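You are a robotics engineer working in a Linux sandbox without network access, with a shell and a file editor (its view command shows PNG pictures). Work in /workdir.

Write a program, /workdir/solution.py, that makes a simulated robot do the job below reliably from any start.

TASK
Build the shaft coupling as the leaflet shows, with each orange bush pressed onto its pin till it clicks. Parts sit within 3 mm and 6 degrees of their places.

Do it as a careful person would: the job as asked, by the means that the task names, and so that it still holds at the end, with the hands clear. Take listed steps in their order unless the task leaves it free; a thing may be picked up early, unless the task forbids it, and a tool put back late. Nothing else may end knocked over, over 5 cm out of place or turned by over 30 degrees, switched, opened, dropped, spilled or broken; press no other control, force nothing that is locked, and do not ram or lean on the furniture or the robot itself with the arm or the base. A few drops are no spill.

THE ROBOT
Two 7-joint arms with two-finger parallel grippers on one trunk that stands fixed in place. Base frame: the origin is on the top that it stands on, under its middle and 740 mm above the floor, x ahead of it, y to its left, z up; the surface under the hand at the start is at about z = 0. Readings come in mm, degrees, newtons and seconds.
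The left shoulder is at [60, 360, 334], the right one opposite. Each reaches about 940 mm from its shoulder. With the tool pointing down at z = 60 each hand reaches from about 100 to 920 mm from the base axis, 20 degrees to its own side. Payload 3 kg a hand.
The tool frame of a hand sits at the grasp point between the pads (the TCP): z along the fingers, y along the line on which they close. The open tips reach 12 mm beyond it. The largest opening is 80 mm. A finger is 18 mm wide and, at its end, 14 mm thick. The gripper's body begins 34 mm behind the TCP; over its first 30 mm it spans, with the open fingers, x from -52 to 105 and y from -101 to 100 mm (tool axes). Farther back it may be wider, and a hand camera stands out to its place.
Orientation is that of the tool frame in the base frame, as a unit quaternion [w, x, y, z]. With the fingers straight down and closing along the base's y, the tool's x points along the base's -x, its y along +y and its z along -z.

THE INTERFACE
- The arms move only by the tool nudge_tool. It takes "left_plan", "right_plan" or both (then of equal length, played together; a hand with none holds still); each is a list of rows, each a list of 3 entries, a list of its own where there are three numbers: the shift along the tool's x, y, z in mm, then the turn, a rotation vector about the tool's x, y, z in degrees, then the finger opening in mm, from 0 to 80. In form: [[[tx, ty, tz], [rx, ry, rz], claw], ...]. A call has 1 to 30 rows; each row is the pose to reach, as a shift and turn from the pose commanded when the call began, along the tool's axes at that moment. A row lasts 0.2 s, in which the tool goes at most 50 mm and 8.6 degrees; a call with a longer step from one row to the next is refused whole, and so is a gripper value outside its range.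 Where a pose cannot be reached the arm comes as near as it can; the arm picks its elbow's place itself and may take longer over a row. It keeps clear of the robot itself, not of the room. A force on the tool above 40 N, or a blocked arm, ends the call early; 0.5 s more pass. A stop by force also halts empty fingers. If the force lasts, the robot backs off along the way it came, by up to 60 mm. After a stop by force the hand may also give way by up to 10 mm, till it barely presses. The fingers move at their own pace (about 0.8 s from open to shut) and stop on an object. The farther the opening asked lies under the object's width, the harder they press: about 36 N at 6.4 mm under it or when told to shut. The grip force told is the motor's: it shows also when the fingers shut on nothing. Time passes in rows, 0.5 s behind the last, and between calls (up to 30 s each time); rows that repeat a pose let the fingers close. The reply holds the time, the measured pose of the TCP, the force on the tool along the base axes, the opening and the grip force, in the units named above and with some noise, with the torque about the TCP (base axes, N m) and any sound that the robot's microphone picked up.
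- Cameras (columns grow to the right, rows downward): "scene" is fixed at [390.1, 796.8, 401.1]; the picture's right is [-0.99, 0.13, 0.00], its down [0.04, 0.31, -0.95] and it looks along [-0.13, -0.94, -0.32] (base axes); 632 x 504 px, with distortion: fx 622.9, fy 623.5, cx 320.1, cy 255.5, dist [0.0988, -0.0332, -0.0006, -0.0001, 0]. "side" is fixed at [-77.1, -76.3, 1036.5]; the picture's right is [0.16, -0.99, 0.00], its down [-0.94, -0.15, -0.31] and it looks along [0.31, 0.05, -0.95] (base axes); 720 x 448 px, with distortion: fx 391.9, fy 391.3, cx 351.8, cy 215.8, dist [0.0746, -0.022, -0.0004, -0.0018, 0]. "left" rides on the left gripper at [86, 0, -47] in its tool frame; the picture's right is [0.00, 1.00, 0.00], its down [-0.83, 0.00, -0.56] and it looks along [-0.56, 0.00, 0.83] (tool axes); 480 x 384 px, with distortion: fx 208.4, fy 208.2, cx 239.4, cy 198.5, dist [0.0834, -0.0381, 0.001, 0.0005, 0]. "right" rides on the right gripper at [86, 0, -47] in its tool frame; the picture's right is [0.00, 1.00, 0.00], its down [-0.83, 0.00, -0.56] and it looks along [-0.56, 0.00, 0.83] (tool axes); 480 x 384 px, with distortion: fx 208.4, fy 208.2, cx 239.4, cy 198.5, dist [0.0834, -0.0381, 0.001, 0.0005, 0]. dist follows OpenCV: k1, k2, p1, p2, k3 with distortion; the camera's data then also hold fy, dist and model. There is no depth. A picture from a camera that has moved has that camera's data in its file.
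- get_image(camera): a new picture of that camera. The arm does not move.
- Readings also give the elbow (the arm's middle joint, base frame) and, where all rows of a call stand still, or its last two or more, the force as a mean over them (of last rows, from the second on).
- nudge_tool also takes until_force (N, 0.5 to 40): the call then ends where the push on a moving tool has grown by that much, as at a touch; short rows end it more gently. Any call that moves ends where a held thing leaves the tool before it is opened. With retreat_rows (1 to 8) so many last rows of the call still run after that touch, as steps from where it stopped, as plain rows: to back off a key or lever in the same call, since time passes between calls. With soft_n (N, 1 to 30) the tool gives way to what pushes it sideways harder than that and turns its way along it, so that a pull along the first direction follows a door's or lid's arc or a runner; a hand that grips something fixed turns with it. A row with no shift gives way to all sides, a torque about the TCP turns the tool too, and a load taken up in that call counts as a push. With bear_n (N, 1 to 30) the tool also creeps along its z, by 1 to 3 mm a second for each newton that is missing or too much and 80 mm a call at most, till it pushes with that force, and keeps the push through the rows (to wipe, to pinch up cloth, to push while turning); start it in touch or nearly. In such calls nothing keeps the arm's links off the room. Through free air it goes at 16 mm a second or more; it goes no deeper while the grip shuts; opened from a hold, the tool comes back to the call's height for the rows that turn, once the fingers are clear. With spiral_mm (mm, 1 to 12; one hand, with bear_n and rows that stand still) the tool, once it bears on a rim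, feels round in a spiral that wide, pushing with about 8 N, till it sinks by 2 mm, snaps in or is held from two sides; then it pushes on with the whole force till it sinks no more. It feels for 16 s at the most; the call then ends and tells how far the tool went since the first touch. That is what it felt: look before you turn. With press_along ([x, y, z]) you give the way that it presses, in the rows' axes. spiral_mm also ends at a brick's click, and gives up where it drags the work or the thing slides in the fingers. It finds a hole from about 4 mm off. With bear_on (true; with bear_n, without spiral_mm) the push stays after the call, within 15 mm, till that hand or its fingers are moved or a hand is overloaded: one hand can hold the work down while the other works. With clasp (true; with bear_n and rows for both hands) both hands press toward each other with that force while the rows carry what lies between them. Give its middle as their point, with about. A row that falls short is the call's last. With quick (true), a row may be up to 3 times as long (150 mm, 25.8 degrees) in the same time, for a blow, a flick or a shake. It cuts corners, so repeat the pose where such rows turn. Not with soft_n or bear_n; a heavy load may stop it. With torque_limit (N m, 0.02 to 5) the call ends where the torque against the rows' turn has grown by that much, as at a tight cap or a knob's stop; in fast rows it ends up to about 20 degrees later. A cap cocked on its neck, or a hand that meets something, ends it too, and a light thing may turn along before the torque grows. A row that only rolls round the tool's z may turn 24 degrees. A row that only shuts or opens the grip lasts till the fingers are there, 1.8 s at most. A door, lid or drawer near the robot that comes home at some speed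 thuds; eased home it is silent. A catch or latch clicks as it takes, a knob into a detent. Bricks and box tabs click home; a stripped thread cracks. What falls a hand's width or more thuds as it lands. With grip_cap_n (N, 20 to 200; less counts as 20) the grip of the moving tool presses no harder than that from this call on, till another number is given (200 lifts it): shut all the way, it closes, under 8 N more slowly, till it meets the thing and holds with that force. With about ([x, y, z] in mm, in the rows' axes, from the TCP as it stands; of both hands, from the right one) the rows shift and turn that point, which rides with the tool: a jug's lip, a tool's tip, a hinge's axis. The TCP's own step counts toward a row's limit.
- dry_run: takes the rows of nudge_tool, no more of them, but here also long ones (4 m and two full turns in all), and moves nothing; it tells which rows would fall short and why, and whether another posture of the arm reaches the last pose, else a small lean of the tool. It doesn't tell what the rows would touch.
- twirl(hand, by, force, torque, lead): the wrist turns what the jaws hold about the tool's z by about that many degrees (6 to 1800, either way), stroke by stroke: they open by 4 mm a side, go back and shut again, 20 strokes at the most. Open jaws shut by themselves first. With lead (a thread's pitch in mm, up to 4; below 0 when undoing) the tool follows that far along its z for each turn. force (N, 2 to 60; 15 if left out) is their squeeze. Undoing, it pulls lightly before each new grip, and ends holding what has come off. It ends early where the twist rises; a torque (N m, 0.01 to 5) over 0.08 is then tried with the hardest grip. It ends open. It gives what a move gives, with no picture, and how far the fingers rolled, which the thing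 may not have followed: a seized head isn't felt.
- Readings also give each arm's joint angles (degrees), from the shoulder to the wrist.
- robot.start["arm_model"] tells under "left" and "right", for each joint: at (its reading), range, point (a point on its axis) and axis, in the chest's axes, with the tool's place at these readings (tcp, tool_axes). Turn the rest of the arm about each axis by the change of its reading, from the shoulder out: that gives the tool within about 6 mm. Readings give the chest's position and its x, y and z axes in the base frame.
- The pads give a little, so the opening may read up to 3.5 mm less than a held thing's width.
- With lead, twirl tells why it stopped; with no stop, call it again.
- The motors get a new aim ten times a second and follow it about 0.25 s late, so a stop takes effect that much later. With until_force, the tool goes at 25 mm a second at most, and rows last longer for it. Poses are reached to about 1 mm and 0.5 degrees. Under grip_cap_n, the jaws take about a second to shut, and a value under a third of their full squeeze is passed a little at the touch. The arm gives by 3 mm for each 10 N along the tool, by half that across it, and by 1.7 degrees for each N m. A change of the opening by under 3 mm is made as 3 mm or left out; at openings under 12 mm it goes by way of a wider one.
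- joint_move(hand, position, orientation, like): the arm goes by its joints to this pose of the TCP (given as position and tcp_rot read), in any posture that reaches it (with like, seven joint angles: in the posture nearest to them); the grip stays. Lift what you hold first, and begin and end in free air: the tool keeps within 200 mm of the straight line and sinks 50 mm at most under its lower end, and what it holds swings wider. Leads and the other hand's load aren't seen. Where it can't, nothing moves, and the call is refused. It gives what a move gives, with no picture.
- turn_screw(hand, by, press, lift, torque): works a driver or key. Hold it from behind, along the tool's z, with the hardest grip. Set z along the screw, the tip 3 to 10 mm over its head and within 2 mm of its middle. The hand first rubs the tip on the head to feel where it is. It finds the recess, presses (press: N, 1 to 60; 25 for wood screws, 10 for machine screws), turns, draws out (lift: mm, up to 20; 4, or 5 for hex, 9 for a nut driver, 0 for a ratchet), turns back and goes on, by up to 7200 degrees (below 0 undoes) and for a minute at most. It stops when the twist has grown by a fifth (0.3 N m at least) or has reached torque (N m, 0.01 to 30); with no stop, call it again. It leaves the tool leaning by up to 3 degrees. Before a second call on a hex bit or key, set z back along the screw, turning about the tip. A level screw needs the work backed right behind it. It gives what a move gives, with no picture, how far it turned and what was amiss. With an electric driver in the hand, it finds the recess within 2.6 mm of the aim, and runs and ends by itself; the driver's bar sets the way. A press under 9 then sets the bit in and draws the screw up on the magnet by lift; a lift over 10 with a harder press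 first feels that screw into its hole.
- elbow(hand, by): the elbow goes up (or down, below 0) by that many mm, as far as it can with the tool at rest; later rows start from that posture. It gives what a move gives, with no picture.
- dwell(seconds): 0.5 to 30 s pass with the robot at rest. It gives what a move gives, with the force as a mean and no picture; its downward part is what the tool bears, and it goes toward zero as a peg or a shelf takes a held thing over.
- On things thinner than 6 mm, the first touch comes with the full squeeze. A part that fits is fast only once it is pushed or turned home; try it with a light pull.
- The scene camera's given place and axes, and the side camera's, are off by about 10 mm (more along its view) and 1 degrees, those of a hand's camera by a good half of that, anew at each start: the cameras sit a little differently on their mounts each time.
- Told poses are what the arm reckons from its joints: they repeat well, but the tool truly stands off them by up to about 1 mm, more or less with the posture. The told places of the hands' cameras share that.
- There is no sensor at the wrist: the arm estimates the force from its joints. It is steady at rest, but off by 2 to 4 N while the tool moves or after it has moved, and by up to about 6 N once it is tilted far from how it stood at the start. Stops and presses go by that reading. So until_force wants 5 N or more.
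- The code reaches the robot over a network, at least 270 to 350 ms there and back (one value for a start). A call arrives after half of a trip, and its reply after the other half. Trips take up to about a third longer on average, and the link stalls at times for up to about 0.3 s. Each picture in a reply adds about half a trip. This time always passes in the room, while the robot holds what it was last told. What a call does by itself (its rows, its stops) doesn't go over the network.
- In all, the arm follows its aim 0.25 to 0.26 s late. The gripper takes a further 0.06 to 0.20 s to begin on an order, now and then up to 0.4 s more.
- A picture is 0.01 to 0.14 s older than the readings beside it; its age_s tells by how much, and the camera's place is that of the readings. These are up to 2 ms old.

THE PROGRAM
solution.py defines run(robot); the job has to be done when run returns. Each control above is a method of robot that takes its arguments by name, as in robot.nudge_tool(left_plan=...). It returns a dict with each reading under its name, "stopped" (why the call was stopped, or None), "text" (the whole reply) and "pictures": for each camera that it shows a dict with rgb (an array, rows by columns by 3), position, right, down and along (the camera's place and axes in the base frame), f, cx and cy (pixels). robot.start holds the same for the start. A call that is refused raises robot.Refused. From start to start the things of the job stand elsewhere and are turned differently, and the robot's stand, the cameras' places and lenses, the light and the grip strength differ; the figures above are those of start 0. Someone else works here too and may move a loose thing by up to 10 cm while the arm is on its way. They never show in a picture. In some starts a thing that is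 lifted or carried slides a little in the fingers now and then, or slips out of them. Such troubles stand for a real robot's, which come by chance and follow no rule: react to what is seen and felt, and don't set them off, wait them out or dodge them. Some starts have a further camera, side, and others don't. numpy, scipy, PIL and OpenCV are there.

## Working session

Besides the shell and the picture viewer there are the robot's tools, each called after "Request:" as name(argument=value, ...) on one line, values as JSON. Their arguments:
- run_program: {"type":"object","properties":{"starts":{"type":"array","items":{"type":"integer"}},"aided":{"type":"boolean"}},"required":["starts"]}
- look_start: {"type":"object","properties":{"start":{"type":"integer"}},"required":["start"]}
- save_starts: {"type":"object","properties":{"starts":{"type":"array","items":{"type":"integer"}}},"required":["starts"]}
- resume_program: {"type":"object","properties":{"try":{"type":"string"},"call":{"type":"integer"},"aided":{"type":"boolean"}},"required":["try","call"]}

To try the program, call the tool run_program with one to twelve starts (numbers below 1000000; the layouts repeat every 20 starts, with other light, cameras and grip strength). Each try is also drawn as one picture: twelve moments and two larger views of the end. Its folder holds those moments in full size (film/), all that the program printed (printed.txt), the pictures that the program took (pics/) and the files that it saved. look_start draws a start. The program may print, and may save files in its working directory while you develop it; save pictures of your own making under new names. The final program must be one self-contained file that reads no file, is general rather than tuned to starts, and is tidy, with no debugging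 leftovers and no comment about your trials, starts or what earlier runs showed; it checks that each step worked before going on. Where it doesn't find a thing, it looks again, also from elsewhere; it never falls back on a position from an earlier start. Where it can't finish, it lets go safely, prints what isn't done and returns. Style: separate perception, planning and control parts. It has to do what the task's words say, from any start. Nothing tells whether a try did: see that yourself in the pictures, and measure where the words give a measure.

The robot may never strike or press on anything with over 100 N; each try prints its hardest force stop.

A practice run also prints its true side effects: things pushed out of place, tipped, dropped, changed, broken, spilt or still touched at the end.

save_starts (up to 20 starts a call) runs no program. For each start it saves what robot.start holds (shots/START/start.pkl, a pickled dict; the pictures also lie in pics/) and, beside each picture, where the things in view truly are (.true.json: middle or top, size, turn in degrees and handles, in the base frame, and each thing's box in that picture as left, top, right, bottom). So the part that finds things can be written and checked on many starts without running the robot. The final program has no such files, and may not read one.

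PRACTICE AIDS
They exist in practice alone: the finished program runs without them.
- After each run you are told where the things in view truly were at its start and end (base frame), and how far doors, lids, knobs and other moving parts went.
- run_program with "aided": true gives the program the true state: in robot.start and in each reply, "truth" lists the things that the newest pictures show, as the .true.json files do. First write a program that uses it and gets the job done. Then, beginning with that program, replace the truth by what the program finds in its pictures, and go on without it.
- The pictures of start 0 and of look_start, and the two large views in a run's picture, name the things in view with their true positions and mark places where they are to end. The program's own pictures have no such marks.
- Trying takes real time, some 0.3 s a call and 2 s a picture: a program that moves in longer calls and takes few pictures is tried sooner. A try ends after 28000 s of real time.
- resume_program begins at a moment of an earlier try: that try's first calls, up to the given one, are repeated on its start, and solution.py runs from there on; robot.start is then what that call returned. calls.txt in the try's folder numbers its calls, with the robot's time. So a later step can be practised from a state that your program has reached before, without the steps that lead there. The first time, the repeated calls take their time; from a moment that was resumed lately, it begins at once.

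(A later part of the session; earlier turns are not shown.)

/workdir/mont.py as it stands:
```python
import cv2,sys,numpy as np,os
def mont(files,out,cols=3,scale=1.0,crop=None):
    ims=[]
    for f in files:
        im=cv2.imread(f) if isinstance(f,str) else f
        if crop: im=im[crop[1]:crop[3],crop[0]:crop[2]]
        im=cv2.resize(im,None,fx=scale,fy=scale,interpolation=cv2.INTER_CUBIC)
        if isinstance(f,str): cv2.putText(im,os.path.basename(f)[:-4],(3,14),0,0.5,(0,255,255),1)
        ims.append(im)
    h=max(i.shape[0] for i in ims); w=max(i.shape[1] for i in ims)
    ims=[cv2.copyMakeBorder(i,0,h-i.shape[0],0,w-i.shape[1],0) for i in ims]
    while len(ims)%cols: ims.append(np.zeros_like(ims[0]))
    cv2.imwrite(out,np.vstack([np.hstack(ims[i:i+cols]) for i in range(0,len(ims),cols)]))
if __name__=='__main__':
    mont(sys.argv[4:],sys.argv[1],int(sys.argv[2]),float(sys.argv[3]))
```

```bash
cd /workdir && cat src/42_handle* src/43_job*; cat t27.py; cat mk.sh; cat devtail.py
```

```text
class Handler:
    """Takes single parts, seats them and puts them down, checking each move by eye and by touch."""

    TOUCH, CLICK_PUSH, FINGER_PUSH = 8.0, 24.0, 30.0
    # The pushes with which a part is tried in its seat, and the radii in which it then feels for it, try by try.
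    PUSHES = {"ring": (9.0,), "pin": (14.0, 20.0), "bush": (11.0, 16.0), "upper half": (12.0, 18.0), "bar": (12.0, 18.0)}
    FEEL_RADII, FEEL_PUSH = (0.0, 2.0, 3.5), 9.0

    def __init__(self, rig):
        self.rig, self.scene, self.planner = rig, rig.scene, rig.planner

    def take(self, part, choices, wary):
        """Picks a loose part up. If wary, any change on the bench near it is a setback."""
        reach = self.rig.go_over(choices)
        if reach is None:
            raise Setback(f"the hand could not be brought over a {part.kind}")
        arm, scene = self.rig.arm, self.scene
        arm.set_fingers(reach.opening)
        views = [arm.look()]
        if scene.gone(part, views) or (wary and scene.differs(views[0])):
            raise Setback(f"the bench has changed near a {part.kind}")
        found = fit_part(reach.part, views, scene.solids(part))
        scene.refine(views[0])
        reach = reach.onto(found)
        if not self.planner.roomy([reach], without=[part], least=-0.5):
            raise Setback(f"a {part.kind} has less room than it seemed")
        tips = reach.place[2] + (finger_points(reach.opening) @ reach.rot[2]).min()
        above = (found.heights[1] + 8 - tips) * reach.way_up
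        for offset, step in ((above, 5.0), (0.0, 2.5)):
            in_line = reach.place + (arm.aim[2] - reach.place[2]) * reach.way_up
            if np.linalg.norm(arm.aim - in_line) > 1:
                arm.glide(in_line, reach.rot)
            arm.glide(reach.place + offset, reach.rot, step=step, until_force=self.TOUCH)
            views.append(arm.look())
            found = fit_part(found, views, scene.solids(part), RESTING if part.on_mat else FREE)
            if likeness(found, views, scene.solids(part))[0] < 0.45:
                raise Setback(f"a {part.kind} is not where it seemed")
            if found.heights[0] < 2.5:
                found = found.moved(-found.heights[0] * UP)
            reach = reach.onto(found)
        if not arm.grip(found.in_frame_of(views[-1].place, views[-1].rot), reach):
            arm.set_fingers(reach.opening)
            raise Setback(f"the fingers missed a {part.kind}")
        scene.loose.remove(part)
        self.rig.rise()

    def look_with_load(self):
        """A view with a part in the hand; corrects where that part sits between the fingers."""
        arm = self.rig.arm
        view = arm.look()
        arm.held = fit_held(arm.held, view, self.scene.solids())
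        view.in_the_way += arm.held.seen_from(view.place, view.rot).solids()
        return view

    def line_up(self, reach, views, height):
        """Brings the held part's foot to a height right over its seat as the views show that; returns the reach for it."""
        arm = self.rig.arm
        reach = seat_reach(arm.held, self.scene.measure_seat(reach.part, views), yaw_of(reach.rot), reach.opening)
        arm.glide(reach.place + height * UP, reach.rot, step=5.0, until_force=self.TOUCH)
        for _ in range(2):
            miss = (reach.part.place - arm.carried.place) * [1, 1, 0]
            if np.abs(miss).max() > 0.6:
                arm.glide(arm.aim + miss)
        return reach

    def seat(self):
        """Brings the held part into a seat and lets go; tells whether the hand had room for that."""
        arm, scene, kind = self.rig.arm, self.scene, self.rig.arm.held.kind
        opening, depth = max(arm.width + 7, 16.0), SEATS[kind][1]
        reach = self.rig.go_over(self.rig.choices(seat_options(arm.held, scene.seats(kind), opening), least=0.5))
        if reach is None:
            return False
        if arm.held.shape.holes:
            arm.glide(reach.hover + 60 * heading(yaw_of(reach.rot)))
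        views = [self.look_with_load()]
        if arm.held.shape.holes:
            arm.glide(reach.hover)
        arm.clicked = False
        reach = self.line_up(reach, views, depth + 7)
        for radius in self.FEEL_RADII:
            reach, views = self.line_up(reach, views + [self.look_with_load()], depth + 4), []
            if self.push_in(reach, radius):
                break
            arm.move(arm.aim + (reach.place[2] + depth + 7 - arm.aim[2]) * UP, step=3.0)
        else:
            raise Setback(f"a {kind} does not go into its seat")
        if kind == "bush" and not arm.clicked:
            arm.lower(arm.place[2] - 10, self.CLICK_PUSH, step=1.0)
        if kind == "bush" and arm.clicked:
            scene.clicks.append(reach.part.place)
        arm.release(opening)
        self.rig.rise()
        self.confirm(kind)
        return True

    def push_in(self, reach, radius):
        """Pushes the held part straight into its seat, and if it catches feels for the way; tells whether it went in."""
        arm, kind = self.rig.arm, reach.part.kind
        home, slack = reach.place[2] - self.scene.flange.place[2], SEATS[kind][2]
        for force in self.PUSHES[kind]:
            arm.lower(home - 7, force)
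            if arm.place[2] - home <= slack:
                return True
        if radius:
            arm.feel_for_hole(radius, self.FEEL_PUSH)
        return arm.place[2] - home <= slack

    def confirm(self, kind):
        """Checks by eye that one more part of a kind is in its seat."""
        before = len(self.scene.fitted(kind))
        self.scene.check_seats([self.rig.arm.look()])
        if len(self.scene.fitted(kind)) <= before:
            raise Setback(f"a {kind} does not show in its seat")

    def press(self, bush):
        """Presses a bush down its pin with the fingertips, till it clicks."""
        reach = self.rig.go_over(self.rig.choices(press_options(bush.moved()), without=self.scene.built))
        if reach is None:
            raise Setback("the hand could not be brought over a bush")
        arm = self.rig.arm
        arm.set_fingers(reach.opening)
        self.scene.measure_coupling([arm.look()])
        reach, arm.clicked = reach.onto(bush), False
        arm.glide(reach.place + 24 * UP, reach.rot, step=5.0, until_force=self.TOUCH)
        for force in (self.PUSHES["bush"][0], self.FINGER_PUSH):
            arm.lower(reach.place[2] - 12, force, step=1.0)
        if arm.clicked:
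            self.scene.clicks.append(bush.place)
        self.rig.rise()

    def put_down(self, avoid=()):
        """Puts the held part on a free spot of the mat, away from the places to avoid; returns that spot."""
        arm, scene = self.rig.arm, self.scene
        spots = scene.free_places(arm.held.kind, arm.place * [1, 1, 0], avoid)
        opening = min(max(arm.width + 10, 20.0), 80.0)
        reach = self.rig.go_over(self.rig.choices(rest_options(arm.held, arm.taken_by, spots, opening)))
        if reach is None:
            raise Setback(f"there is no place to put a {arm.held.kind} down")
        self.look_with_load()
        floor = arm.place[2] - arm.carried.heights[0]
        if arm.lower(floor + 8, self.TOUCH, step=5.0):
            arm.lower(floor - 1.5, 5.0, step=1.0)
        arm.release(reach.opening)
        self.rig.rise()
        return reach.part.middle


class Job:
    """Works through the leaflet's steps and recovers from setbacks."""

    MAX_ROUNDS, MAX_PRESSES = 70, 2

    def __init__(self, robot):
        self.rig = Rig(robot)
        self.scene, self.surveyor, self.handler = self.rig.scene, Surveyor(self.rig), Handler(self.rig)
        self.wary, self.tries, self.not_found, self.trouble_spot = True, Counter(), 0, None

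    def build(self):
        self.surveyor.survey()
        self.trouble_spot = self.scene.flange.place
        for _ in range(self.MAX_ROUNDS):
            try:
                if not self.advance():
                    return
                self.wary = True
            except Setback as setback:
                print(f"Setback: {setback}.")
                self.wary = False
                self.recover()

    def advance(self):
        """Does the next thing that the job needs; tells whether there was one that could be done."""
        scene = self.scene
        to_press = [bush for bush in scene.unclicked() if self.tries[bush] < self.MAX_PRESSES]
        kind = next(iter(scene.to_do()), None)
        if to_press:
            self.tries[to_press[0]] += 1
            self.handler.press(to_press[0])
        elif len(scene.missing()) > self.not_found:
            self.surveyor.search(self.trouble_spot)
            self.not_found = len(scene.missing())
        elif any(part.kind == kind for part in scene.loose):
            self.not_found = len(scene.missing())
            return self.move_part(kind)
        elif kind is not None:
            self.surveyor.search(scene.flange.place)
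            return any(part.kind == kind for part in scene.loose) or kind not in scene.to_do()
        return kind is not None

    def move_part(self, kind):
        """Fits a part of a kind, or stands one up or moves one out of the way for that; tells whether any could be taken."""
        wanted = sorted((part for part in self.scene.loose if part.kind == kind), key=self.difficulty)
        part, choices = self.choose(wanted)
        if part is None:
            return False
        self.tries[part] += 1
        self.handler.take(part, choices, self.wary)
        if not (part.kind == kind and self.rig.arm.taken_by.hold is Hold.FIT and self.handler.seat()):
            self.trouble_spot = self.handler.put_down([other.middle for other in wanted if other is not part])
            self.surveyor.look_around(self.trouble_spot, 2)
        return True

    def choose(self, wanted):
        """The part to take next and the ways to do so: a stray, else a wanted one, else one that is in their way."""
        free = [part for part in wanted if len(self.scene.near(part.middle, max(part.shape.bore, 1))) == 1]
        for least in (GraspPlanner.LEAST_GAP, 0.3):
            in_the_way = (other for part in wanted for other in self.blockers(part, least))
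            for part in chain(self.scene.strays(), free, in_the_way):
                choices = self.rig.choices(pick_options(part), without=[part], least=least)
                first = next(choices, None)
                if first is not None:
                    return part, chain([first], choices)
        return None, []

    def blockers(self, part, least):
        """The loose parts inside a part, or in the way of the best grip that the fixed things leave for it."""
        loose = self.scene.loose
        reach = next(self.rig.choices(pick_options(part), without=loose, least=least), None)
        others = [other for other in self.scene.near(part.middle, 200) if other is not part] if reach else []
        return [other for other in others if other in self.scene.near(part.middle, part.shape.bore)
                or not self.rig.planner.roomy([reach], without=[p for p in loose if p is not other], least=least)]

    def difficulty(self, part):
        """Low for a part with room around it, on the working hand's side, that has not been tried in vain."""
        plainest = sorted(pick_options(part), key=lambda option: option.cost)[:24]
        crowding = min((option.cost for option in self.rig.planner.roomy(plainest, without=[part])), default=9)
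        return crowding + 3 * self.tries[part] + 0.3 * (np.sign(part.place[1]) != SIDE[self.rig.arm.hand])

    def recover(self):
        """Brings the hand up and empty, and looks at the places where things went wrong."""
        rig = self.rig
        rig.planner.failed += [rig.reach] * (rig.reach is not None)
        places = [rig.arm.place]
        for _ in range(3):
            try:
                rig.rise()
                if rig.arm.held is not None:
                    places.append(self.handler.put_down())
                self.trouble_spot = places[-1] * [1, 1, 0]
                for place in places[::-1]:
                    self.surveyor.look_around(place * [1, 1, 0])
                return
            except Setback as setback:
                print(f"Setback: {setback}.")
                places += [rig.arm.place] * (rig.arm.held is None)

    def withdraw(self):
        if self.rig.arm.held is not None:
            self.recover()
        self.rig.rise()
        for arm in (self.rig.arm, self.rig.arms[OTHER[self.rig.arm.hand]]):
            self.rig.park(arm)

    def report(self):
        faults = [f"{count} x {kind} not fitted" for kind, count in self.scene.to_do().items()]
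        faults += [f"{len(self.scene.unclicked())} x bush pressed, but not heard to click"] * bool(self.scene.unclicked())
        return "Not done: " + ", ".join(faults) + "." if faults else "The coupling is built."


def run(robot):
    job = Job(robot)
    try:
        job.build()
    except Setback as setback:
        print(f"Stopped: {setback}.")
    job.withdraw()
    print(job.report())
exec(open('dev.py').read())
R=Run('013_start25'); sc=R.scene(19); V=[R.view(i) for i,e in enumerate(R.V[:20]) if e['who']=='survey']; sc.furnish(V); sc.update(V)
print([p.place for p in sc.loose if p.kind=='ring']); S=sc.solids()
for v in V:
    for px,mat in blobs(v,'pin',S):
        c=v.on_plane(px.mean(0),10)
        if np.hypot(c[0]-336,c[1]-406)<30:
            print(c,len(px),round(mat,2))
            for p in guesses('pin',v,px,0.):
                l0=likeness(p,[v],S)[0]; p=fit_part(fit_part(p,[v],S,reaches=(5,3)),V,S,RESTING); print('   ',round(l0,2),p.middle,p.upright,np.round(likeness(p,V,S),2),rests_on(p,S))
#!/bin/bash
# mk.sh [final|drop]
cd /workdir; python - <<'PY'
import glob
open('solution.py','w').write('\n\n\n'.join(open(f).read().strip('\n') for f in sorted(glob.glob('src/*.py')))+'\n')
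PY
if [ "$1" != final ]; then cat devtail.py >> solution.py
  if [ "$1" = drop ]; then echo "LIMIT, DROP = 3000, {'pin': 3, 'bush': 3, 'ring': 1, 'bar': 1, 'upper half': 1}" >> solution.py; else echo "LIMIT, DROP = 2600, {}" >> solution.py; fi
fi
python -c "import ast;ast.parse(open('solution.py').read())" && wc -l solution.py


# ---- dev harness (not part of the final program) ----
import pickle, sys, time, traceback
_real_run = run
def run(robot):
    LOG = open('log.txt', 'w', buffering=1); V = []; S = dict(n=0, truth=None, t=0, job=None); t0 = time.time()
    np.set_printoptions(precision=1, suppress=True, linewidth=200)
    def who():
        f, out = sys._getframe(2), []
        while f:
            if f.f_code.co_name in ('take','seat','push_in','confirm','press','put_down','look_around','calibrate','survey','park','rise','line_up','recover','search','look_with_load','release','grip','rake','inspect'): out.append(f.f_code.co_name)
            f = f.f_back
        return '<'.join(out[:2])
    def say(*a): print(*a, file=LOG)
    class Proxy:
        start, Refused = robot.start, robot.Refused
        def __getattr__(self, name):
            def call(**k):
                S['n'] += 1
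                try: r = getattr(robot, name)(**k)
                except robot.Refused as e: say(S['n'], name, who(), 'REFUSED', e); raise
                h = k.get('hand') or k.get('camera') or ('left' if 'left_plan' in k else 'right')
                ex = [l for l in r['text'].split('\n') if not l.startswith(('time_s','left_','right_','chest','left joints','right joints','stops so far','taken'))]
                if name == 'get_image': S['pic'] = r['pictures'][h]; S['truth'] = r.get('truth'); say(S['n'], 'look', h[0], who(), 'view', len(V))
                elif name == 'dry_run':
                    if 'fall short' in r['text']: say(S['n'], 'dry', ex)
                else:
                    A = S['job'].rig.arms[h]
                    goal = k['position'] if 'position' in k else A.aim + A.aim_rot @ k[h + '_plan'][-1][0]
                    q = np.array(r[h + '_joint angles'])
                    say(S['n'], 'jm' if 'like' in k else 'go', h[0], who(), 't%.0f' % r['time_s'], np.array(goal), 'err', np.array(r[h + '_position']) - goal, 'F', r[h + '_wrist_force'], 'w', r[h + '_width'],
                        ('q %s dq %.0f' % (q.round().astype(int), np.abs(q - k['like']).max())) if 'like' in k else '', [e[:150] for e in ex] or '')
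                return r
            return call
    NAME = {'ring':'brass','bush':'orange','upper half':'upper','bar':'line','pin':'drive','lower half':'lower'}
    def err(p):
        T = [t for t in S['truth'] or [] if t['name'].startswith(NAME[p.kind])]
        if not T: return '%s %s' % (p.kind, p.middle)
        t = min(T, key=lambda t: np.linalg.norm(np.array(t['centre']) - p.middle))
        return '%s %s off %s tilt %.0f/%s%s' % (p.kind, p.middle, p.middle - t['centre'], np.degrees(np.arccos(np.clip(p.axis[2], -1, 1))), t['tilt'], ' yaw %.1f' % wrap(np.degrees(yaw_about_z(p.rot)) - t['yaw'], 30) if p.shape.holes else '')
    def after(cls, name, fn):
        old = getattr(cls, name)
        def new(self, *a, **k):
            r = old(self, *a, **k); fn(self, r, *a); return r
        setattr(cls, name, new)
    pk = lambda p: p and (p.kind, p.place.copy(), p.rot.copy())
    def looked(arm, v):
        sc = S['job'].scene
        V.append(dict(n=S['n'], hand=arm.hand, who=who(), pic={k: (cv2.imencode('.png', x)[1] if k == 'rgb' else x) for k, x in S['pic'].items()}, place=arm.place, rot=arm.rot, width=arm.width, truth=S['truth'], held=pk(arm.held),
                      built=[pk(p) for p in sc.built], loose=[pk(p) for p in sc.loose], furniture=[(type(s).__name__, vars(s)) for s in sc.furniture], pits=[vars(s) for s in sc.pits], leaflet=sc.leaflet and vars(sc.leaflet)))
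    after(Arm, 'look', looked)
    after(Arm, 'grip', lambda a, r, h, reach: say('   GRIP', r, a.taken_by and a.taken_by.hold.name, 'held', h.place, h.axis * 57.3, err(h.seen_from(a.place, a.rot))))
    after(Handler, 'look_with_load', lambda s, r: say('   HELD', s.rig.arm.held.place, s.rig.arm.held.axis * 57.3, err(s.rig.arm.carried)))
    after(Scene, 'measure_seat', lambda s, r, *a: say('   SEAT', r.place, err(s.flange)))
    after(Handler, 'confirm', lambda s, r, *a: say('   DONE', err(s.scene.built[-1]), 'click', s.rig.arm.clicked, 'real %.0f' % (time.time() - t0)))
    def lf(s, r, *a):
        t = [t for v in V for t in v['truth'] or [] if t['name'] == 'leaflet']
        say('   LEAFLET', s.leaflet and s.leaflet.centre, t and t[0]['centre'], 'pits', len(s.pits), 'furniture', [(*b.centre[:2].round().tolist(), round(float(b.top))) for b in s.furniture if isinstance(b, Box)])
    after(Scene, 'furnish', lf)
    def perch(*a):
        r = find_perched0(*a)
        for p in r: say('   PERCHED', err(p), np.array(likeness(p, a[1], a[2])) * 100)
        return r
    find_perched0 = globals()['find_perched']; globals()['find_perched'] = perch
    oa = Job.advance
    def advance(s):
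        if time.time() - t0 > LIMIT: print('DEV: time limit'); return False
        return oa(s)
    Job.advance = advance
    if DROP:
        rng, seat0, dropped = np.random.default_rng(int(abs(robot.start['left_position'][1]) * 10)), Handler.seat, []
        def seat(s):
            arm, sc = s.rig.arm, s.scene; kind = arm.held.kind
            if dropped.count(kind) >= DROP.get(kind, 0) or rng.uniform() > 0.6: return seat0(s)
            dropped.append(kind)
            boxes = [b for b in sc.furniture if isinstance(b, Box) and b.top > 11]
            u = rng.uniform()
            at = sc.flange.place + rng.normal(0, 35, 3) if u < 0.5 else boxes[rng.integers(len(boxes))].centre + rng.normal(0, 20, 3) if u < 0.7 else arm.place + rng.uniform(0, 0.6) * (sc.flange.place - arm.place)
            at = np.array([*at[:2], arm.place[2] + 5])
            s.rig.go_over(s.rig.choices([Reach(None, at, axis_turn(a, 2) @ arm.rot, 0, abs(a), top=at[2]) for a in np.radians(np.arange(-180, 180, 30))]))
            say('   FORCED DROP', kind, arm.place)
            arm.held = None; arm.set_fingers(arm.width + 15); arm.set_fingers(0.0)
            raise Setback('forced drop of a ' + kind)
        Handler.seat = seat
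    after(Scene, 'update', lambda s, r, *a: say('   SCENE', ' '.join('%s%s(%d,%d,%d)' % (p.kind[:2], '' if p.upright else '_', *p.middle) for p in s.loose), 'built', len(s.built), 'missing', s.missing()))
    after(Rig, 'go_over', lambda s, r, *a: say('   REACH', r and (r.part and r.part.kind, r.hand, r.place, 'yaw %.0f tilt %.0f cost %.1f' % (np.degrees(yaw_of(r.rot)), np.degrees(np.arccos(min(1, -r.rot[2, 2]))), r.cost), round(r.opening), r.slanted, r.hold.name)) if r is None or r.part else None)
    old = Setback.__init__
    Setback.__init__ = lambda s, m: (old(s, m), say('!!! SETBACK', m))[0]
    oi = Job.__init__
    def init(s, r): S['job'] = s; oi(s, r)
    Job.__init__ = init
    try: _real_run(Proxy())
    except Exception: say(traceback.format_exc()); print(traceback.format_exc()[-300:])
    finally:
        pickle.dump(dict(views=V, mounts={h: vars(a.mount) for h, a in S['job'].rig.arms.items()}), open('views.pkl', 'wb'))
        print('calls', S['n'], 'views', len(V), 'real %.0f s' % (time.time() - t0), 'cpu %.0f' % time.process_time())
```

```bash
cd /workdir && cat src/34_grasp*; cat dev.py; cat t26.py
```

```text
def finger_points(opening):
    """Points on the surface of both fingers, in the tool frame."""
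    points = [[x, y, 12] for x in np.linspace(-9, 9, 5) for y in np.linspace(0, 14, 4)]
    for z, thick, half in ((6, 14.6, 9.2), (0, 15.3, 9.4), (-7, 16, 9.5), (-15, 21, 10), (-24, 26, 11), (-33, 31, 11.5)):
        points += [[x, y, z] for x in (-half, half) for y in np.linspace(0, thick, 4)]
        points += [[x, y, z] for x in (-half / 2, 0, half / 2) for y in (0, thick)]
    points = np.array(points) + [0, opening / 2, 0]
    return np.vstack([points, points * [1, -1, 1]])


# Spheres that follow the gripper's body closely: palm, camera with its rod, rear box and wrist.
BODY_SPHERES = np.array(
    [[x, y, -45, 12] for x in (-11, 0, 11) for y in np.linspace(-90, 90, 15)]
    + sphere_chain([0, -70, -72], [0, 70, -72], 32, 7)
    + [[x, y, z, 8] for x, z in ((92, -58), (98, -67), (83, -67)) for y in (-4, 4)]
    + sphere_chain([35, 0, -76], [78, 0, -68], 8, 5)
    + sphere_chain([-46, -36, -52], [-46, 36, -52], 8, 7) + sphere_chain([-32, -36, -46], [-32, 36, -46], 10, 6)
    + sphere_chain([-40, -33, -66], [-40, 33, -66], 14, 4)
    + [[0, 0, -140, 48]] + [[x, y, -122, 30] for x in (-38, 38) for y in (-38, 38)], float)
PAD_CORNERS = np.array([[x, 0, z] for x in (-9, 9) for z in (12, -7)], float)
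CAMERA_PLACE, CAMERA_ALONG = np.array([86.0, 0.0, -47.0]), unit([-0.56, 0.0, 0.83])

# How far above a part's foot the fingers end when they hold it, and how near the hand may come to the mat.
FINGER_FLOOR = {"ring": 2.5, "pin": 25.0, "bush": 4.5, "upper half": 26.0, "bar": 77.5}
LYING_BAR_FLOOR, MAT_GAP = 50.0, 2.5
STEEP = np.radians(40)
# Changes to a grip that may make room for it: spare opening, lift, shift toward the camera's side, and cost.
GRIP_VARIANTS = ((14, 0, 0, 0.0), (7, 0, 0, 0.2), (7, 3, 0, 1.6), (7, 0, 5, 2.0), (7, 0, -5, 2.0), (7, 6, 0, 3.5))


class Hold(Enum):
    """What a grip is good for."""

    FIT = "seating the part"
    STAND = "standing the part up on the mat"
    SHIFT = "moving the part as it lies"


@dataclass
class Reach:
    """A tool pose for the sake of a part, reached in a straight line from a hover pose above it."""

    part: Part
    place: np.ndarray
    rot: np.ndarray
    opening: float
    cost: float
    slanted: bool = False
    hold: Hold = Hold.FIT
    top: float = 0.0
    hand: str = ""
    posture: np.ndarray = None

    @property
    def way_up(self):
        """The way back, per mm of height: straight up or, if slanted, as far along the fingers as is handy."""
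        slope = self.rot[:2, 2] / self.rot[2, 2] * self.slanted
        return np.array([*slope / max(1.0, np.linalg.norm(slope) / 0.7), 1.0])

    @property
    def hover(self):
        return self.place + (self.top - self.place[2]) * self.way_up

    @property
    def held(self):
        return self.part.in_frame_of(self.place, self.rot)

    def onto(self, part):
        """The same reach for the part as it has been measured since."""
        turn = axis_turn(yaw_about_z(part.rot @ self.part.rot.T), 2)
        return replace(self, part=part, place=part.middle + turn @ (self.place - self.part.middle), rot=turn @ self.rot)

    def resembles(self, other):
        return np.linalg.norm(self.place - other.place) < 12 and np.trace(self.rot.T @ other.rot) > 1 + 2 * np.cos(0.35)


def hang(spheres, rot):
    """How far spheres in the tool frame reach below the TCP."""
    return (spheres[:, 3] - spheres[:, :3] @ rot[2]).max()


def grip_floor(part):
    return LYING_BAR_FLOOR if part.kind == "bar" and not part.upright else FINGER_FLOOR[part.kind]


def grip_width(part):
    return next(2 * radius for radius, _, top in part.shape.sections if top > grip_floor(part))


def tilts(pitches_deg):
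    """Each pitch with the ways to come in at it (upright or slanted) and what that costs."""
    return [(np.radians(pitch), slanted, 0.2 * slanted) for pitch in pitches_deg for slanted in (False, True)[:1 + (abs(pitch) > 10)]]


def square_place(part, rot):
    """Where the TCP stands to have the pads flat against the part's side, from its grip floor up."""
    return part.along(grip_floor(part) - (PAD_CORNERS @ rot.T @ part.axis).min())


def standing_grips(part):
    grips = []
    for pitch, slanted, cost in tilts((0, -10, 10, -20, 20, -30, 30, -38, -48, -58)):
        steep = abs(pitch) > STEEP
        for rot in frame_along(part.axis) @ tool_pose(np.radians(np.arange(0, 360, 15)), pitch):
            grips.append(Reach(part, square_place(part, rot), rot, grip_width(part), cost + 3.8 * abs(pitch) + 3 * steep,
                               slanted, Hold.STAND if steep else Hold.FIT))
    return grips


def lying_grips(part):
    """Grips from which a tilt of the hand stands the part up, and, as a last resort, any that get hold of it."""
    grips, shape = [], part.shape
    for end in [part] + [part.moved(turn=rotvec_matrix(np.pi * UP))] * (part.kind == "bush"):
        yaw = np.arctan2(end.axis[1], end.axis[0])
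        for turn, pitches, best in ((np.pi, (30, 26, 20, 10), 0.45), (0.0, (-46, -38, -30), -1.0)):
            for pitch, slanted, cost in tilts(pitches):
                rot = tool_pose(yaw + turn, pitch)
                grips.append(Reach(end, square_place(end, rot), rot, grip_width(end), cost + 9 * abs(pitch - best), slanted, Hold.STAND))
    for yaw in np.radians(np.arange(0, 360, 15)):
        along = abs(part.axis @ heading(yaw + np.pi / 2))
        width = shape.height * along + 2 * shape.radius * np.sqrt(1 - along ** 2)
        for pitch, slanted, cost in tilts((0, -20, 20, 30, -35, -46)) if width < 65 else ():
            grips.append(Reach(part, part.middle * [1, 1, 0], tool_pose(yaw, pitch), width,
                               cost + 7 + 6 * along * (1 - along) + 3.8 * abs(pitch), slanted, Hold.SHIFT))
    return grips


def pick_options(part):
    """The ways to take a part: each of its grips in each variant that still has enough of it between the pads."""
    bottom, top = part.heights
    options = []
    for grip in (standing_grips if part.upright else lying_grips)(part.moved()):
        tips = (PAD_CORNERS @ grip.rot[2]).min()
        lowest = max(grip.place[2], MAT_GAP + max(bottom - tips, hang(BODY_SPHERES, grip.rot)))
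        highest = (top - 5 if part.upright else part.middle[2] - 1) - tips
        for spare, lift, shift, cost in GRIP_VARIANTS:
            place = np.array([*grip.place[:2], lowest + lift]) + shift * unit(grip.rot[:, 0] * [1, 1, 0])
            if place[2] <= highest:
                hold = Hold.STAND if grip.hold is Hold.FIT and (lift > 3 or shift) else grip.hold
                options.append(replace(grip, place=place, opening=grip.opening + spare, cost=grip.cost + cost, hold=hold))
    return options


def between_pads(held):
    """A part in the tool frame as the shutting fingers leave it: in the middle, its axis along the pads."""
    axis = unit(held.axis * [1, 0, 1])
    turned = held.moved(turn=rotvec_matrix(np.cross(held.axis, axis)), pivot=held.along(-held.place @ held.axis))
    return turned.moved(-turned.place * [0, 1, 0])


def upright_pitch(held):
    """The tool's pitch at which the held part stands upright."""
    return np.arctan2(-held.axis[0], -held.axis[2])


def seat_reach(held, seat, yaw, opening):
    """The reach, at about a yaw, that puts the held part into a seat with any holes in line."""
    rot = tool_pose(yaw, upright_pitch(held))
    if held.shape.holes:
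        rot = axis_turn(wrap(yaw_about_z(seat.rot) - yaw_about_z(rot @ held.rot), HOLE_PITCH), 2) @ rot
    return Reach(seat, seat.place - rot @ held.place, rot, opening, 0.0)


def seat_options(held, seats, opening):
    """The ways to bring a held part into one of the seats."""
    turns = np.radians(np.arange(0, 360, 60 if held.shape.holes else 15))
    return [seat_reach(held, seat, yaw_about_z(seat.rot) + turn, opening) for seat in seats for turn in turns]


def rest_options(held, taken_by, spots, opening):
    """The ways to put a held part on the mat: upright, else so near it that it settles, else as it was taken."""
    pitches = [(np.arcsin(-taken_by.rot[2, 0]), 8.0)]
    if taken_by.hold is not Hold.SHIFT:
        upright = upright_pitch(held)
        shares = (0.0, 0.5, 1.0) if abs(upright) > STEEP else (0.0,)
        pitches += [(upright - np.sign(upright) * share * held.shape.safe_lean, 2 * share) for share in shares]
    options = []
    for index, spot in enumerate(spots):
        for pitch, cost in pitches:
            for yaw in np.radians(np.arange(0, 360, 30)):
                rot = tool_pose(yaw, pitch)
                part = held.seen_from(np.zeros(3), rot)
                place = spot - part.middle * [1, 1, 0] - part.heights[0] * UP
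                options.append(Reach(part.moved(place), place, rot, opening, cost + 0.2 * index))
    return options


def press_options(bush):
    """The ways to set both fingertips on a seated bush, beside its pin."""
    return [Reach(bush, bush.along(bush.shape.height + 12), tool_pose(yaw), 10.5, 0.0)
            for yaw in np.radians(np.arange(0, 360, 15))]


def view_options(point, bearing, solids):
    """Poses from which the hand's camera looks down on a point from a little to one side."""
    options = []
    for lean, height in ((80, 270), (150, 260), (10, 300), (240, 290)):
        eye = point * [1, 1, 0] + lean * heading(bearing) + height * UP
        blocked = shadowed(solids, eye, point[None] * [1, 1, 0] + 10 * UP, 10)[0]
        for yaw in np.radians(np.arange(0, 360, 30)):
            rot = tool_pose(yaw, np.radians(-25))
            place = eye - rot @ CAMERA_PLACE
            hidden = shadowed(finger_solids(place, rot, 20), eye, point[None] * [1, 1, 0], 12)[0]
            aside = unit(point - eye) @ rot @ CAMERA_ALONG < np.cos(np.radians(35))
            options.append(Reach(None, place, rot, 20.0, abs(lean - 80) / 100 + 3 * blocked + 4 * (hidden or aside), top=place[2]))
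    return options


class GraspPlanner:
    """Picks the best of a list of reaches: clear for the hand, and easy for the arm."""

    LEAST_GAP, AMPLE_GAP, BATCH = 1.5, 8.0, 48

    def __init__(self, motion, scene):
        self.motion, self.scene = motion, scene
        self.failed = []

    def crowding(self, solids, points, radii):
        """Least gap of each set of points, and by how much all solids together come too near."""
        gaps = np.array([clearance([solid], points, radii, self.AMPLE_GAP) for solid in solids])
        return gaps.min(0), (1 - gaps / self.AMPLE_GAP).sum(0)

    def roomy(self, options, load=None, without=(), least=LEAST_GAP):
        """The options in which the hand fits between the things, with their costs and hover heights."""
        solids = self.scene.solids(*without)
        places, rots = np.array([o.place for o in options]), np.array([o.rot for o in options])
        rises = np.array([0, 12, 28, 50, 75])[:, None, None] * np.array([o.way_up for o in options])[:, None, None]

        def swept(local):
            return (places[:, None, None] + (local @ rots.transpose(0, 2, 1))[:, None] + rises).reshape(len(options), -1, 3)

        shapes = {opening: finger_points(opening) for opening in {o.opening for o in options}}
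        fingers = swept(np.array([shapes[o.opening] for o in options]))
        body, radii = swept(BODY_SPHERES[:, :3]), np.tile(BODY_SPHERES[:, 3], 5)
        gaps, costs = zip(self.crowding(solids, fingers, 0.0), self.crowding(solids, body, radii + 3),
                          self.crowding([TABLE], body, radii), self.crowding(self.motion.zones, fingers, -least),
                          self.crowding(self.motion.zones, body, radii - least))
        kept = {}
        for index in np.flatnonzero(np.min(gaps, 0) > least):
            option = options[index]
            carried = option.held.spheres() if load is None else load
            lifted = option.place + carried[:, :3] @ option.rot.T + rises[index, 1:]
            if option.slanted and clearance(solids, lifted, carried[:, 3]).min() < least:
                continue
            blind = shadowed(solids, option.place + option.rot @ CAMERA_PLACE, option.part.middle[None])[0]
            cost = 1.5 * sum(c[index] for c in costs) + 1.5 * blind + 2.5 * sum(map(option.resembles, self.failed))
            top = self.scene.ceiling() + self.motion.ROOM_GAP + hang(np.vstack([LINK_SPHERES[6], carried]), option.rot) + 4
            option = replace(option, cost=option.cost + cost, top=max(top, option.place[2] + 40))
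            pose = (option.place.tobytes(), option.rot.tobytes(), option.slanted)
            kept[pose] = min(option, kept.get(pose, option), key=lambda o: o.cost)
        return list(kept.values())

    def reachable(self, hand, options, load):
        """The options that an arm can reach, each with its best posture at the top and that posture's cost added."""
        motion, partner = self.motion, self.motion.parked[OTHER[hand]]
        hovers, places, rots = (np.array([getattr(o, name) for o in options]) for name in ("hover", "place", "rot"))
        q, index = motion.postures(hand, hovers, rots)
        cost = motion.strain(hand, q) + 0.2 * motion.travel(q, motion.posture[hand])
        order = np.argsort(cost)
        distinct = order[np.unique(np.c_[index, np.round(q / 0.45)][order], axis=0, return_index=True)[1]]
        q, index, cost = q[distinct], index[distinct], cost[distinct]
        if len(q) == 0:
            return []
        robot, free = motion.gaps(hand, q, self.scene.room(), load, partner)
        good = (robot > motion.ROBOT_GAP) & (free > motion.ROOM_GAP)
        lower, things = q, [TABLE, WALL] + self.scene.things()
        for share in (0.33, 0.67, 1.0):
            q, index, cost, robot, lower = (values[good] for values in (q, index, cost, robot, lower))
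            if len(q) == 0:
                return []
            lower = motion.follow(hand, lower, (hovers + share * (places - hovers))[index], rots[index])
            good = np.isfinite(lower[:, 0])
            lower[~good] = q[~good]
            near, free = motion.gaps(hand, lower, things, None, partner, with_hand=False)
            good &= (near > motion.ROBOT_GAP - 4) & (free > motion.ROOM_GAP)
            robot = np.minimum(robot, near)
        cost = cost + np.maximum(45 - robot, 0) / 25 + np.maximum(motion.strain(hand, lower) - motion.strain(hand, q), 0)
        best = {index[k]: k for k in np.flatnonzero(good)[np.argsort(-cost[good])]}
        return [replace(options[i], hand=hand, posture=q[k], cost=options[i].cost + cost[k]) for i, k in best.items()]

    def ranked(self, options, hands, load=None, **room):
        """Yields the options that work for one of the hands, the best first. Plainer ones are examined first."""
        options, found = sorted(options, key=lambda option: option.cost), []
        for start in range(0, len(options), self.BATCH):
            batch, later = options[start:start + self.BATCH], options[start + self.BATCH:]
            batch = batch if batch[0].part is None else self.roomy(batch, load, **room)
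            found += [reach for hand in hands if batch for reach in self.reachable(hand, batch, load)]
            found.sort(key=lambda reach: reach.cost)
            while found and (not later or found[0].cost < later[0].cost + 0.4):
                yield found.pop(0)
import pickle,sys,glob,time
for f in sorted(glob.glob('src/[0-3]*.py')): exec(compile(open(f).read(),f,'exec'))
from mont import mont
np.set_printoptions(precision=2,suppress=True,linewidth=200)
def q2R(q): return Rotation.from_quat([q[1],q[2],q[3],q[0]]).as_matrix()
LOGS=['runs/008_start18','runs/009_start5']+['runs/010_start%d'%s for s in (2,3,9,10,12,13)]
def load(d):
    L=pickle.load(open(d+'/log.pkl','rb')); M={}; V=[]; T={}
    for l in L:
        h=l['cam']
        if h not in HANDS: continue
        p=np.array(l['state'][h+'_position'])
        if h not in M: M[h]=Mount(l['pic'],p,q2R(l['state'][h+'_tcp_rot']))
        v=View(l['pic'],M[h],p,l['state'][h+'_width']); v.tag=l['tag']; v.hand=h; v.rgb=l['pic']['rgb']; v.truth=l['truth']; V.append(v)
        for t in l['truth'] or []: T[(t['name'],tuple(t['centre']))]=t
    return V,M,list(T.values())
def classes(v):
    col=dict(mat=(40,70,40),dark=(255,0,255),orange=(0,90,255),brass=(0,255,255),steel=(230,230,230),blue=(255,80,0))
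    return np.clip(sum(v.evidence[k][...,None]*np.array(c) for k,c in col.items()),0,255).astype(np.uint8)
def bgr(v): return v.rgb[...,::-1].copy()
def mask(v,solids):
    u=np.stack(np.meshgrid(np.arange(v.size[0]),np.arange(v.size[1])),-1).reshape(-1,2).astype(float)
    return shadowed(solids,v.eye,v.on_plane(u,0)).reshape(v.size[::-1])
def draw_mask(im,m,c=(0,0,255)):
    im[m&~ndimage.binary_erosion(m)]=c; return im
def loadcal(d):
    V,M,T=load(d)
    for h,(o,t) in pickle.load(open(d+'/mount.pkl','rb')).items(): M[h].offset,M[h].turn=o,t
    return V,M,T
class Run:
    """A logged try: R=Run(dir); R.view(i), R.scene(i), R.held(i)."""
    def __init__(s,d):
        d=glob.glob('runs/'+d+'*')[0] if not d.startswith('runs') else d
        L=pickle.load(open(d+'/views.pkl','rb')); s.V=L['views']; s.M={}
        for h,m in L['mounts'].items(): s.M[h]=Mount.__new__(Mount); s.M[h].__dict__.update(m)
        s.mp=MotionPlanner(pickle.load(open('shots/0/start.pkl','rb'))); s.mp.posture=dict(s.mp.parked)
    def view(s,i):
        e=s.V[i]; pic=dict(e['pic']); pic['rgb']=cv2.imdecode(pic['rgb'],1); v=View(pic,s.M[e['hand']],e['place'],e['width']); v.rgb=pic['rgb']; v.truth=e['truth']; v.who=e['who']; return v
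    def held(s,i): return s.V[i]['held'] and Part(*s.V[i]['held'])
    def scene(s,i):
        e=s.V[i]; sc=Scene(s.mp.fixed); sc.built=[Part(*p) for p in e['built']]; sc.loose=[Part(*p) for p in e['loose']]
        def mk(n,d): c=globals()[n]; o=c.__new__(c); o.__dict__.update(d); o.top=o.centre[2]+np.ravel(getattr(o,'half',0))[-1]; return o
        sc.furniture=[mk(*f) for f in e['furniture']]; sc.pits=[mk('Cylinder',d) for d in e.get('pits',[])]; sc.leaflet=e['leaflet'] and mk('Convex',e['leaflet']); return sc
def draw(im,v,p,c=(0,0,255),k=1):
    for u in v.project(outline(p,v.eye)[0]): cv2.circle(im,tuple(int(round(a)) for a in (u+.5)*k-.5),1,c,-1)
    return im
def true_of(v,p):
    N={'ring':'brass','bush':'orange','upper half':'upper','bar':'line','pin':'drive','lower half':'lower'}
    return min((t for t in v.truth or [] if t['name'].startswith(N[p.kind])),key=lambda t:np.linalg.norm(t['centre']-p.middle),default=None)
exec(open('dev.py').read())
ims=[]
for d in sorted(glob.glob('runs/017*'))+['runs/013_start23','runs/013_start25','runs/012_start21']:
    R=Run(d); sc=R.scene(19); V=[R.view(i) for i,e in enumerate(R.V[:20]) if e['who']=='survey']; sc.furnish(V); sc.update(V)
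    print(d,len(sc.loose),sc.missing()); T={tuple(t['centre']):t for v in V for t in v.truth}; V[0].truth=list(T.values()); used=[]
    for p in sc.loose:
        t=true_of(V[0],p); e=np.linalg.norm(t['centre']-p.middle); used+=[t]*int(e<5)
        if e>4: print(d,'phantom',p.kind,p.middle,p.axis,likeness(p,V,sc.solids(p)))
    for t in T.values():
        if t not in used and t['name'].startswith(('drive','orange')):
            p=standing('pin',[*t['centre'][:2],0]); print(' missed',t['name'],t['centre'],[np.round(likeness(p,[v],sc.solids()),2).tolist() for v in V if likeness(p,[v],sc.solids())[1]>0], mat_around(p,V,sc.solids()))
            for v in [v for v in V if v.in_frame(v.project(p.middle),30)][:4]:
                u=v.project(p.middle).astype(int); im=bgr(v); im2=im.copy(); im2[v.blind_to('dark',sc.solids()).evidence['dark']>.5]=(255,0,255)
                ims.append(cv2.resize(np.vstack([x[u[1]-30:u[1]+30,u[0]-30:u[0]+30] for x in (im,im2)]),None,fx=2,fy=2))
if ims: mont(ims,'v/a.png',12,1.0)
```

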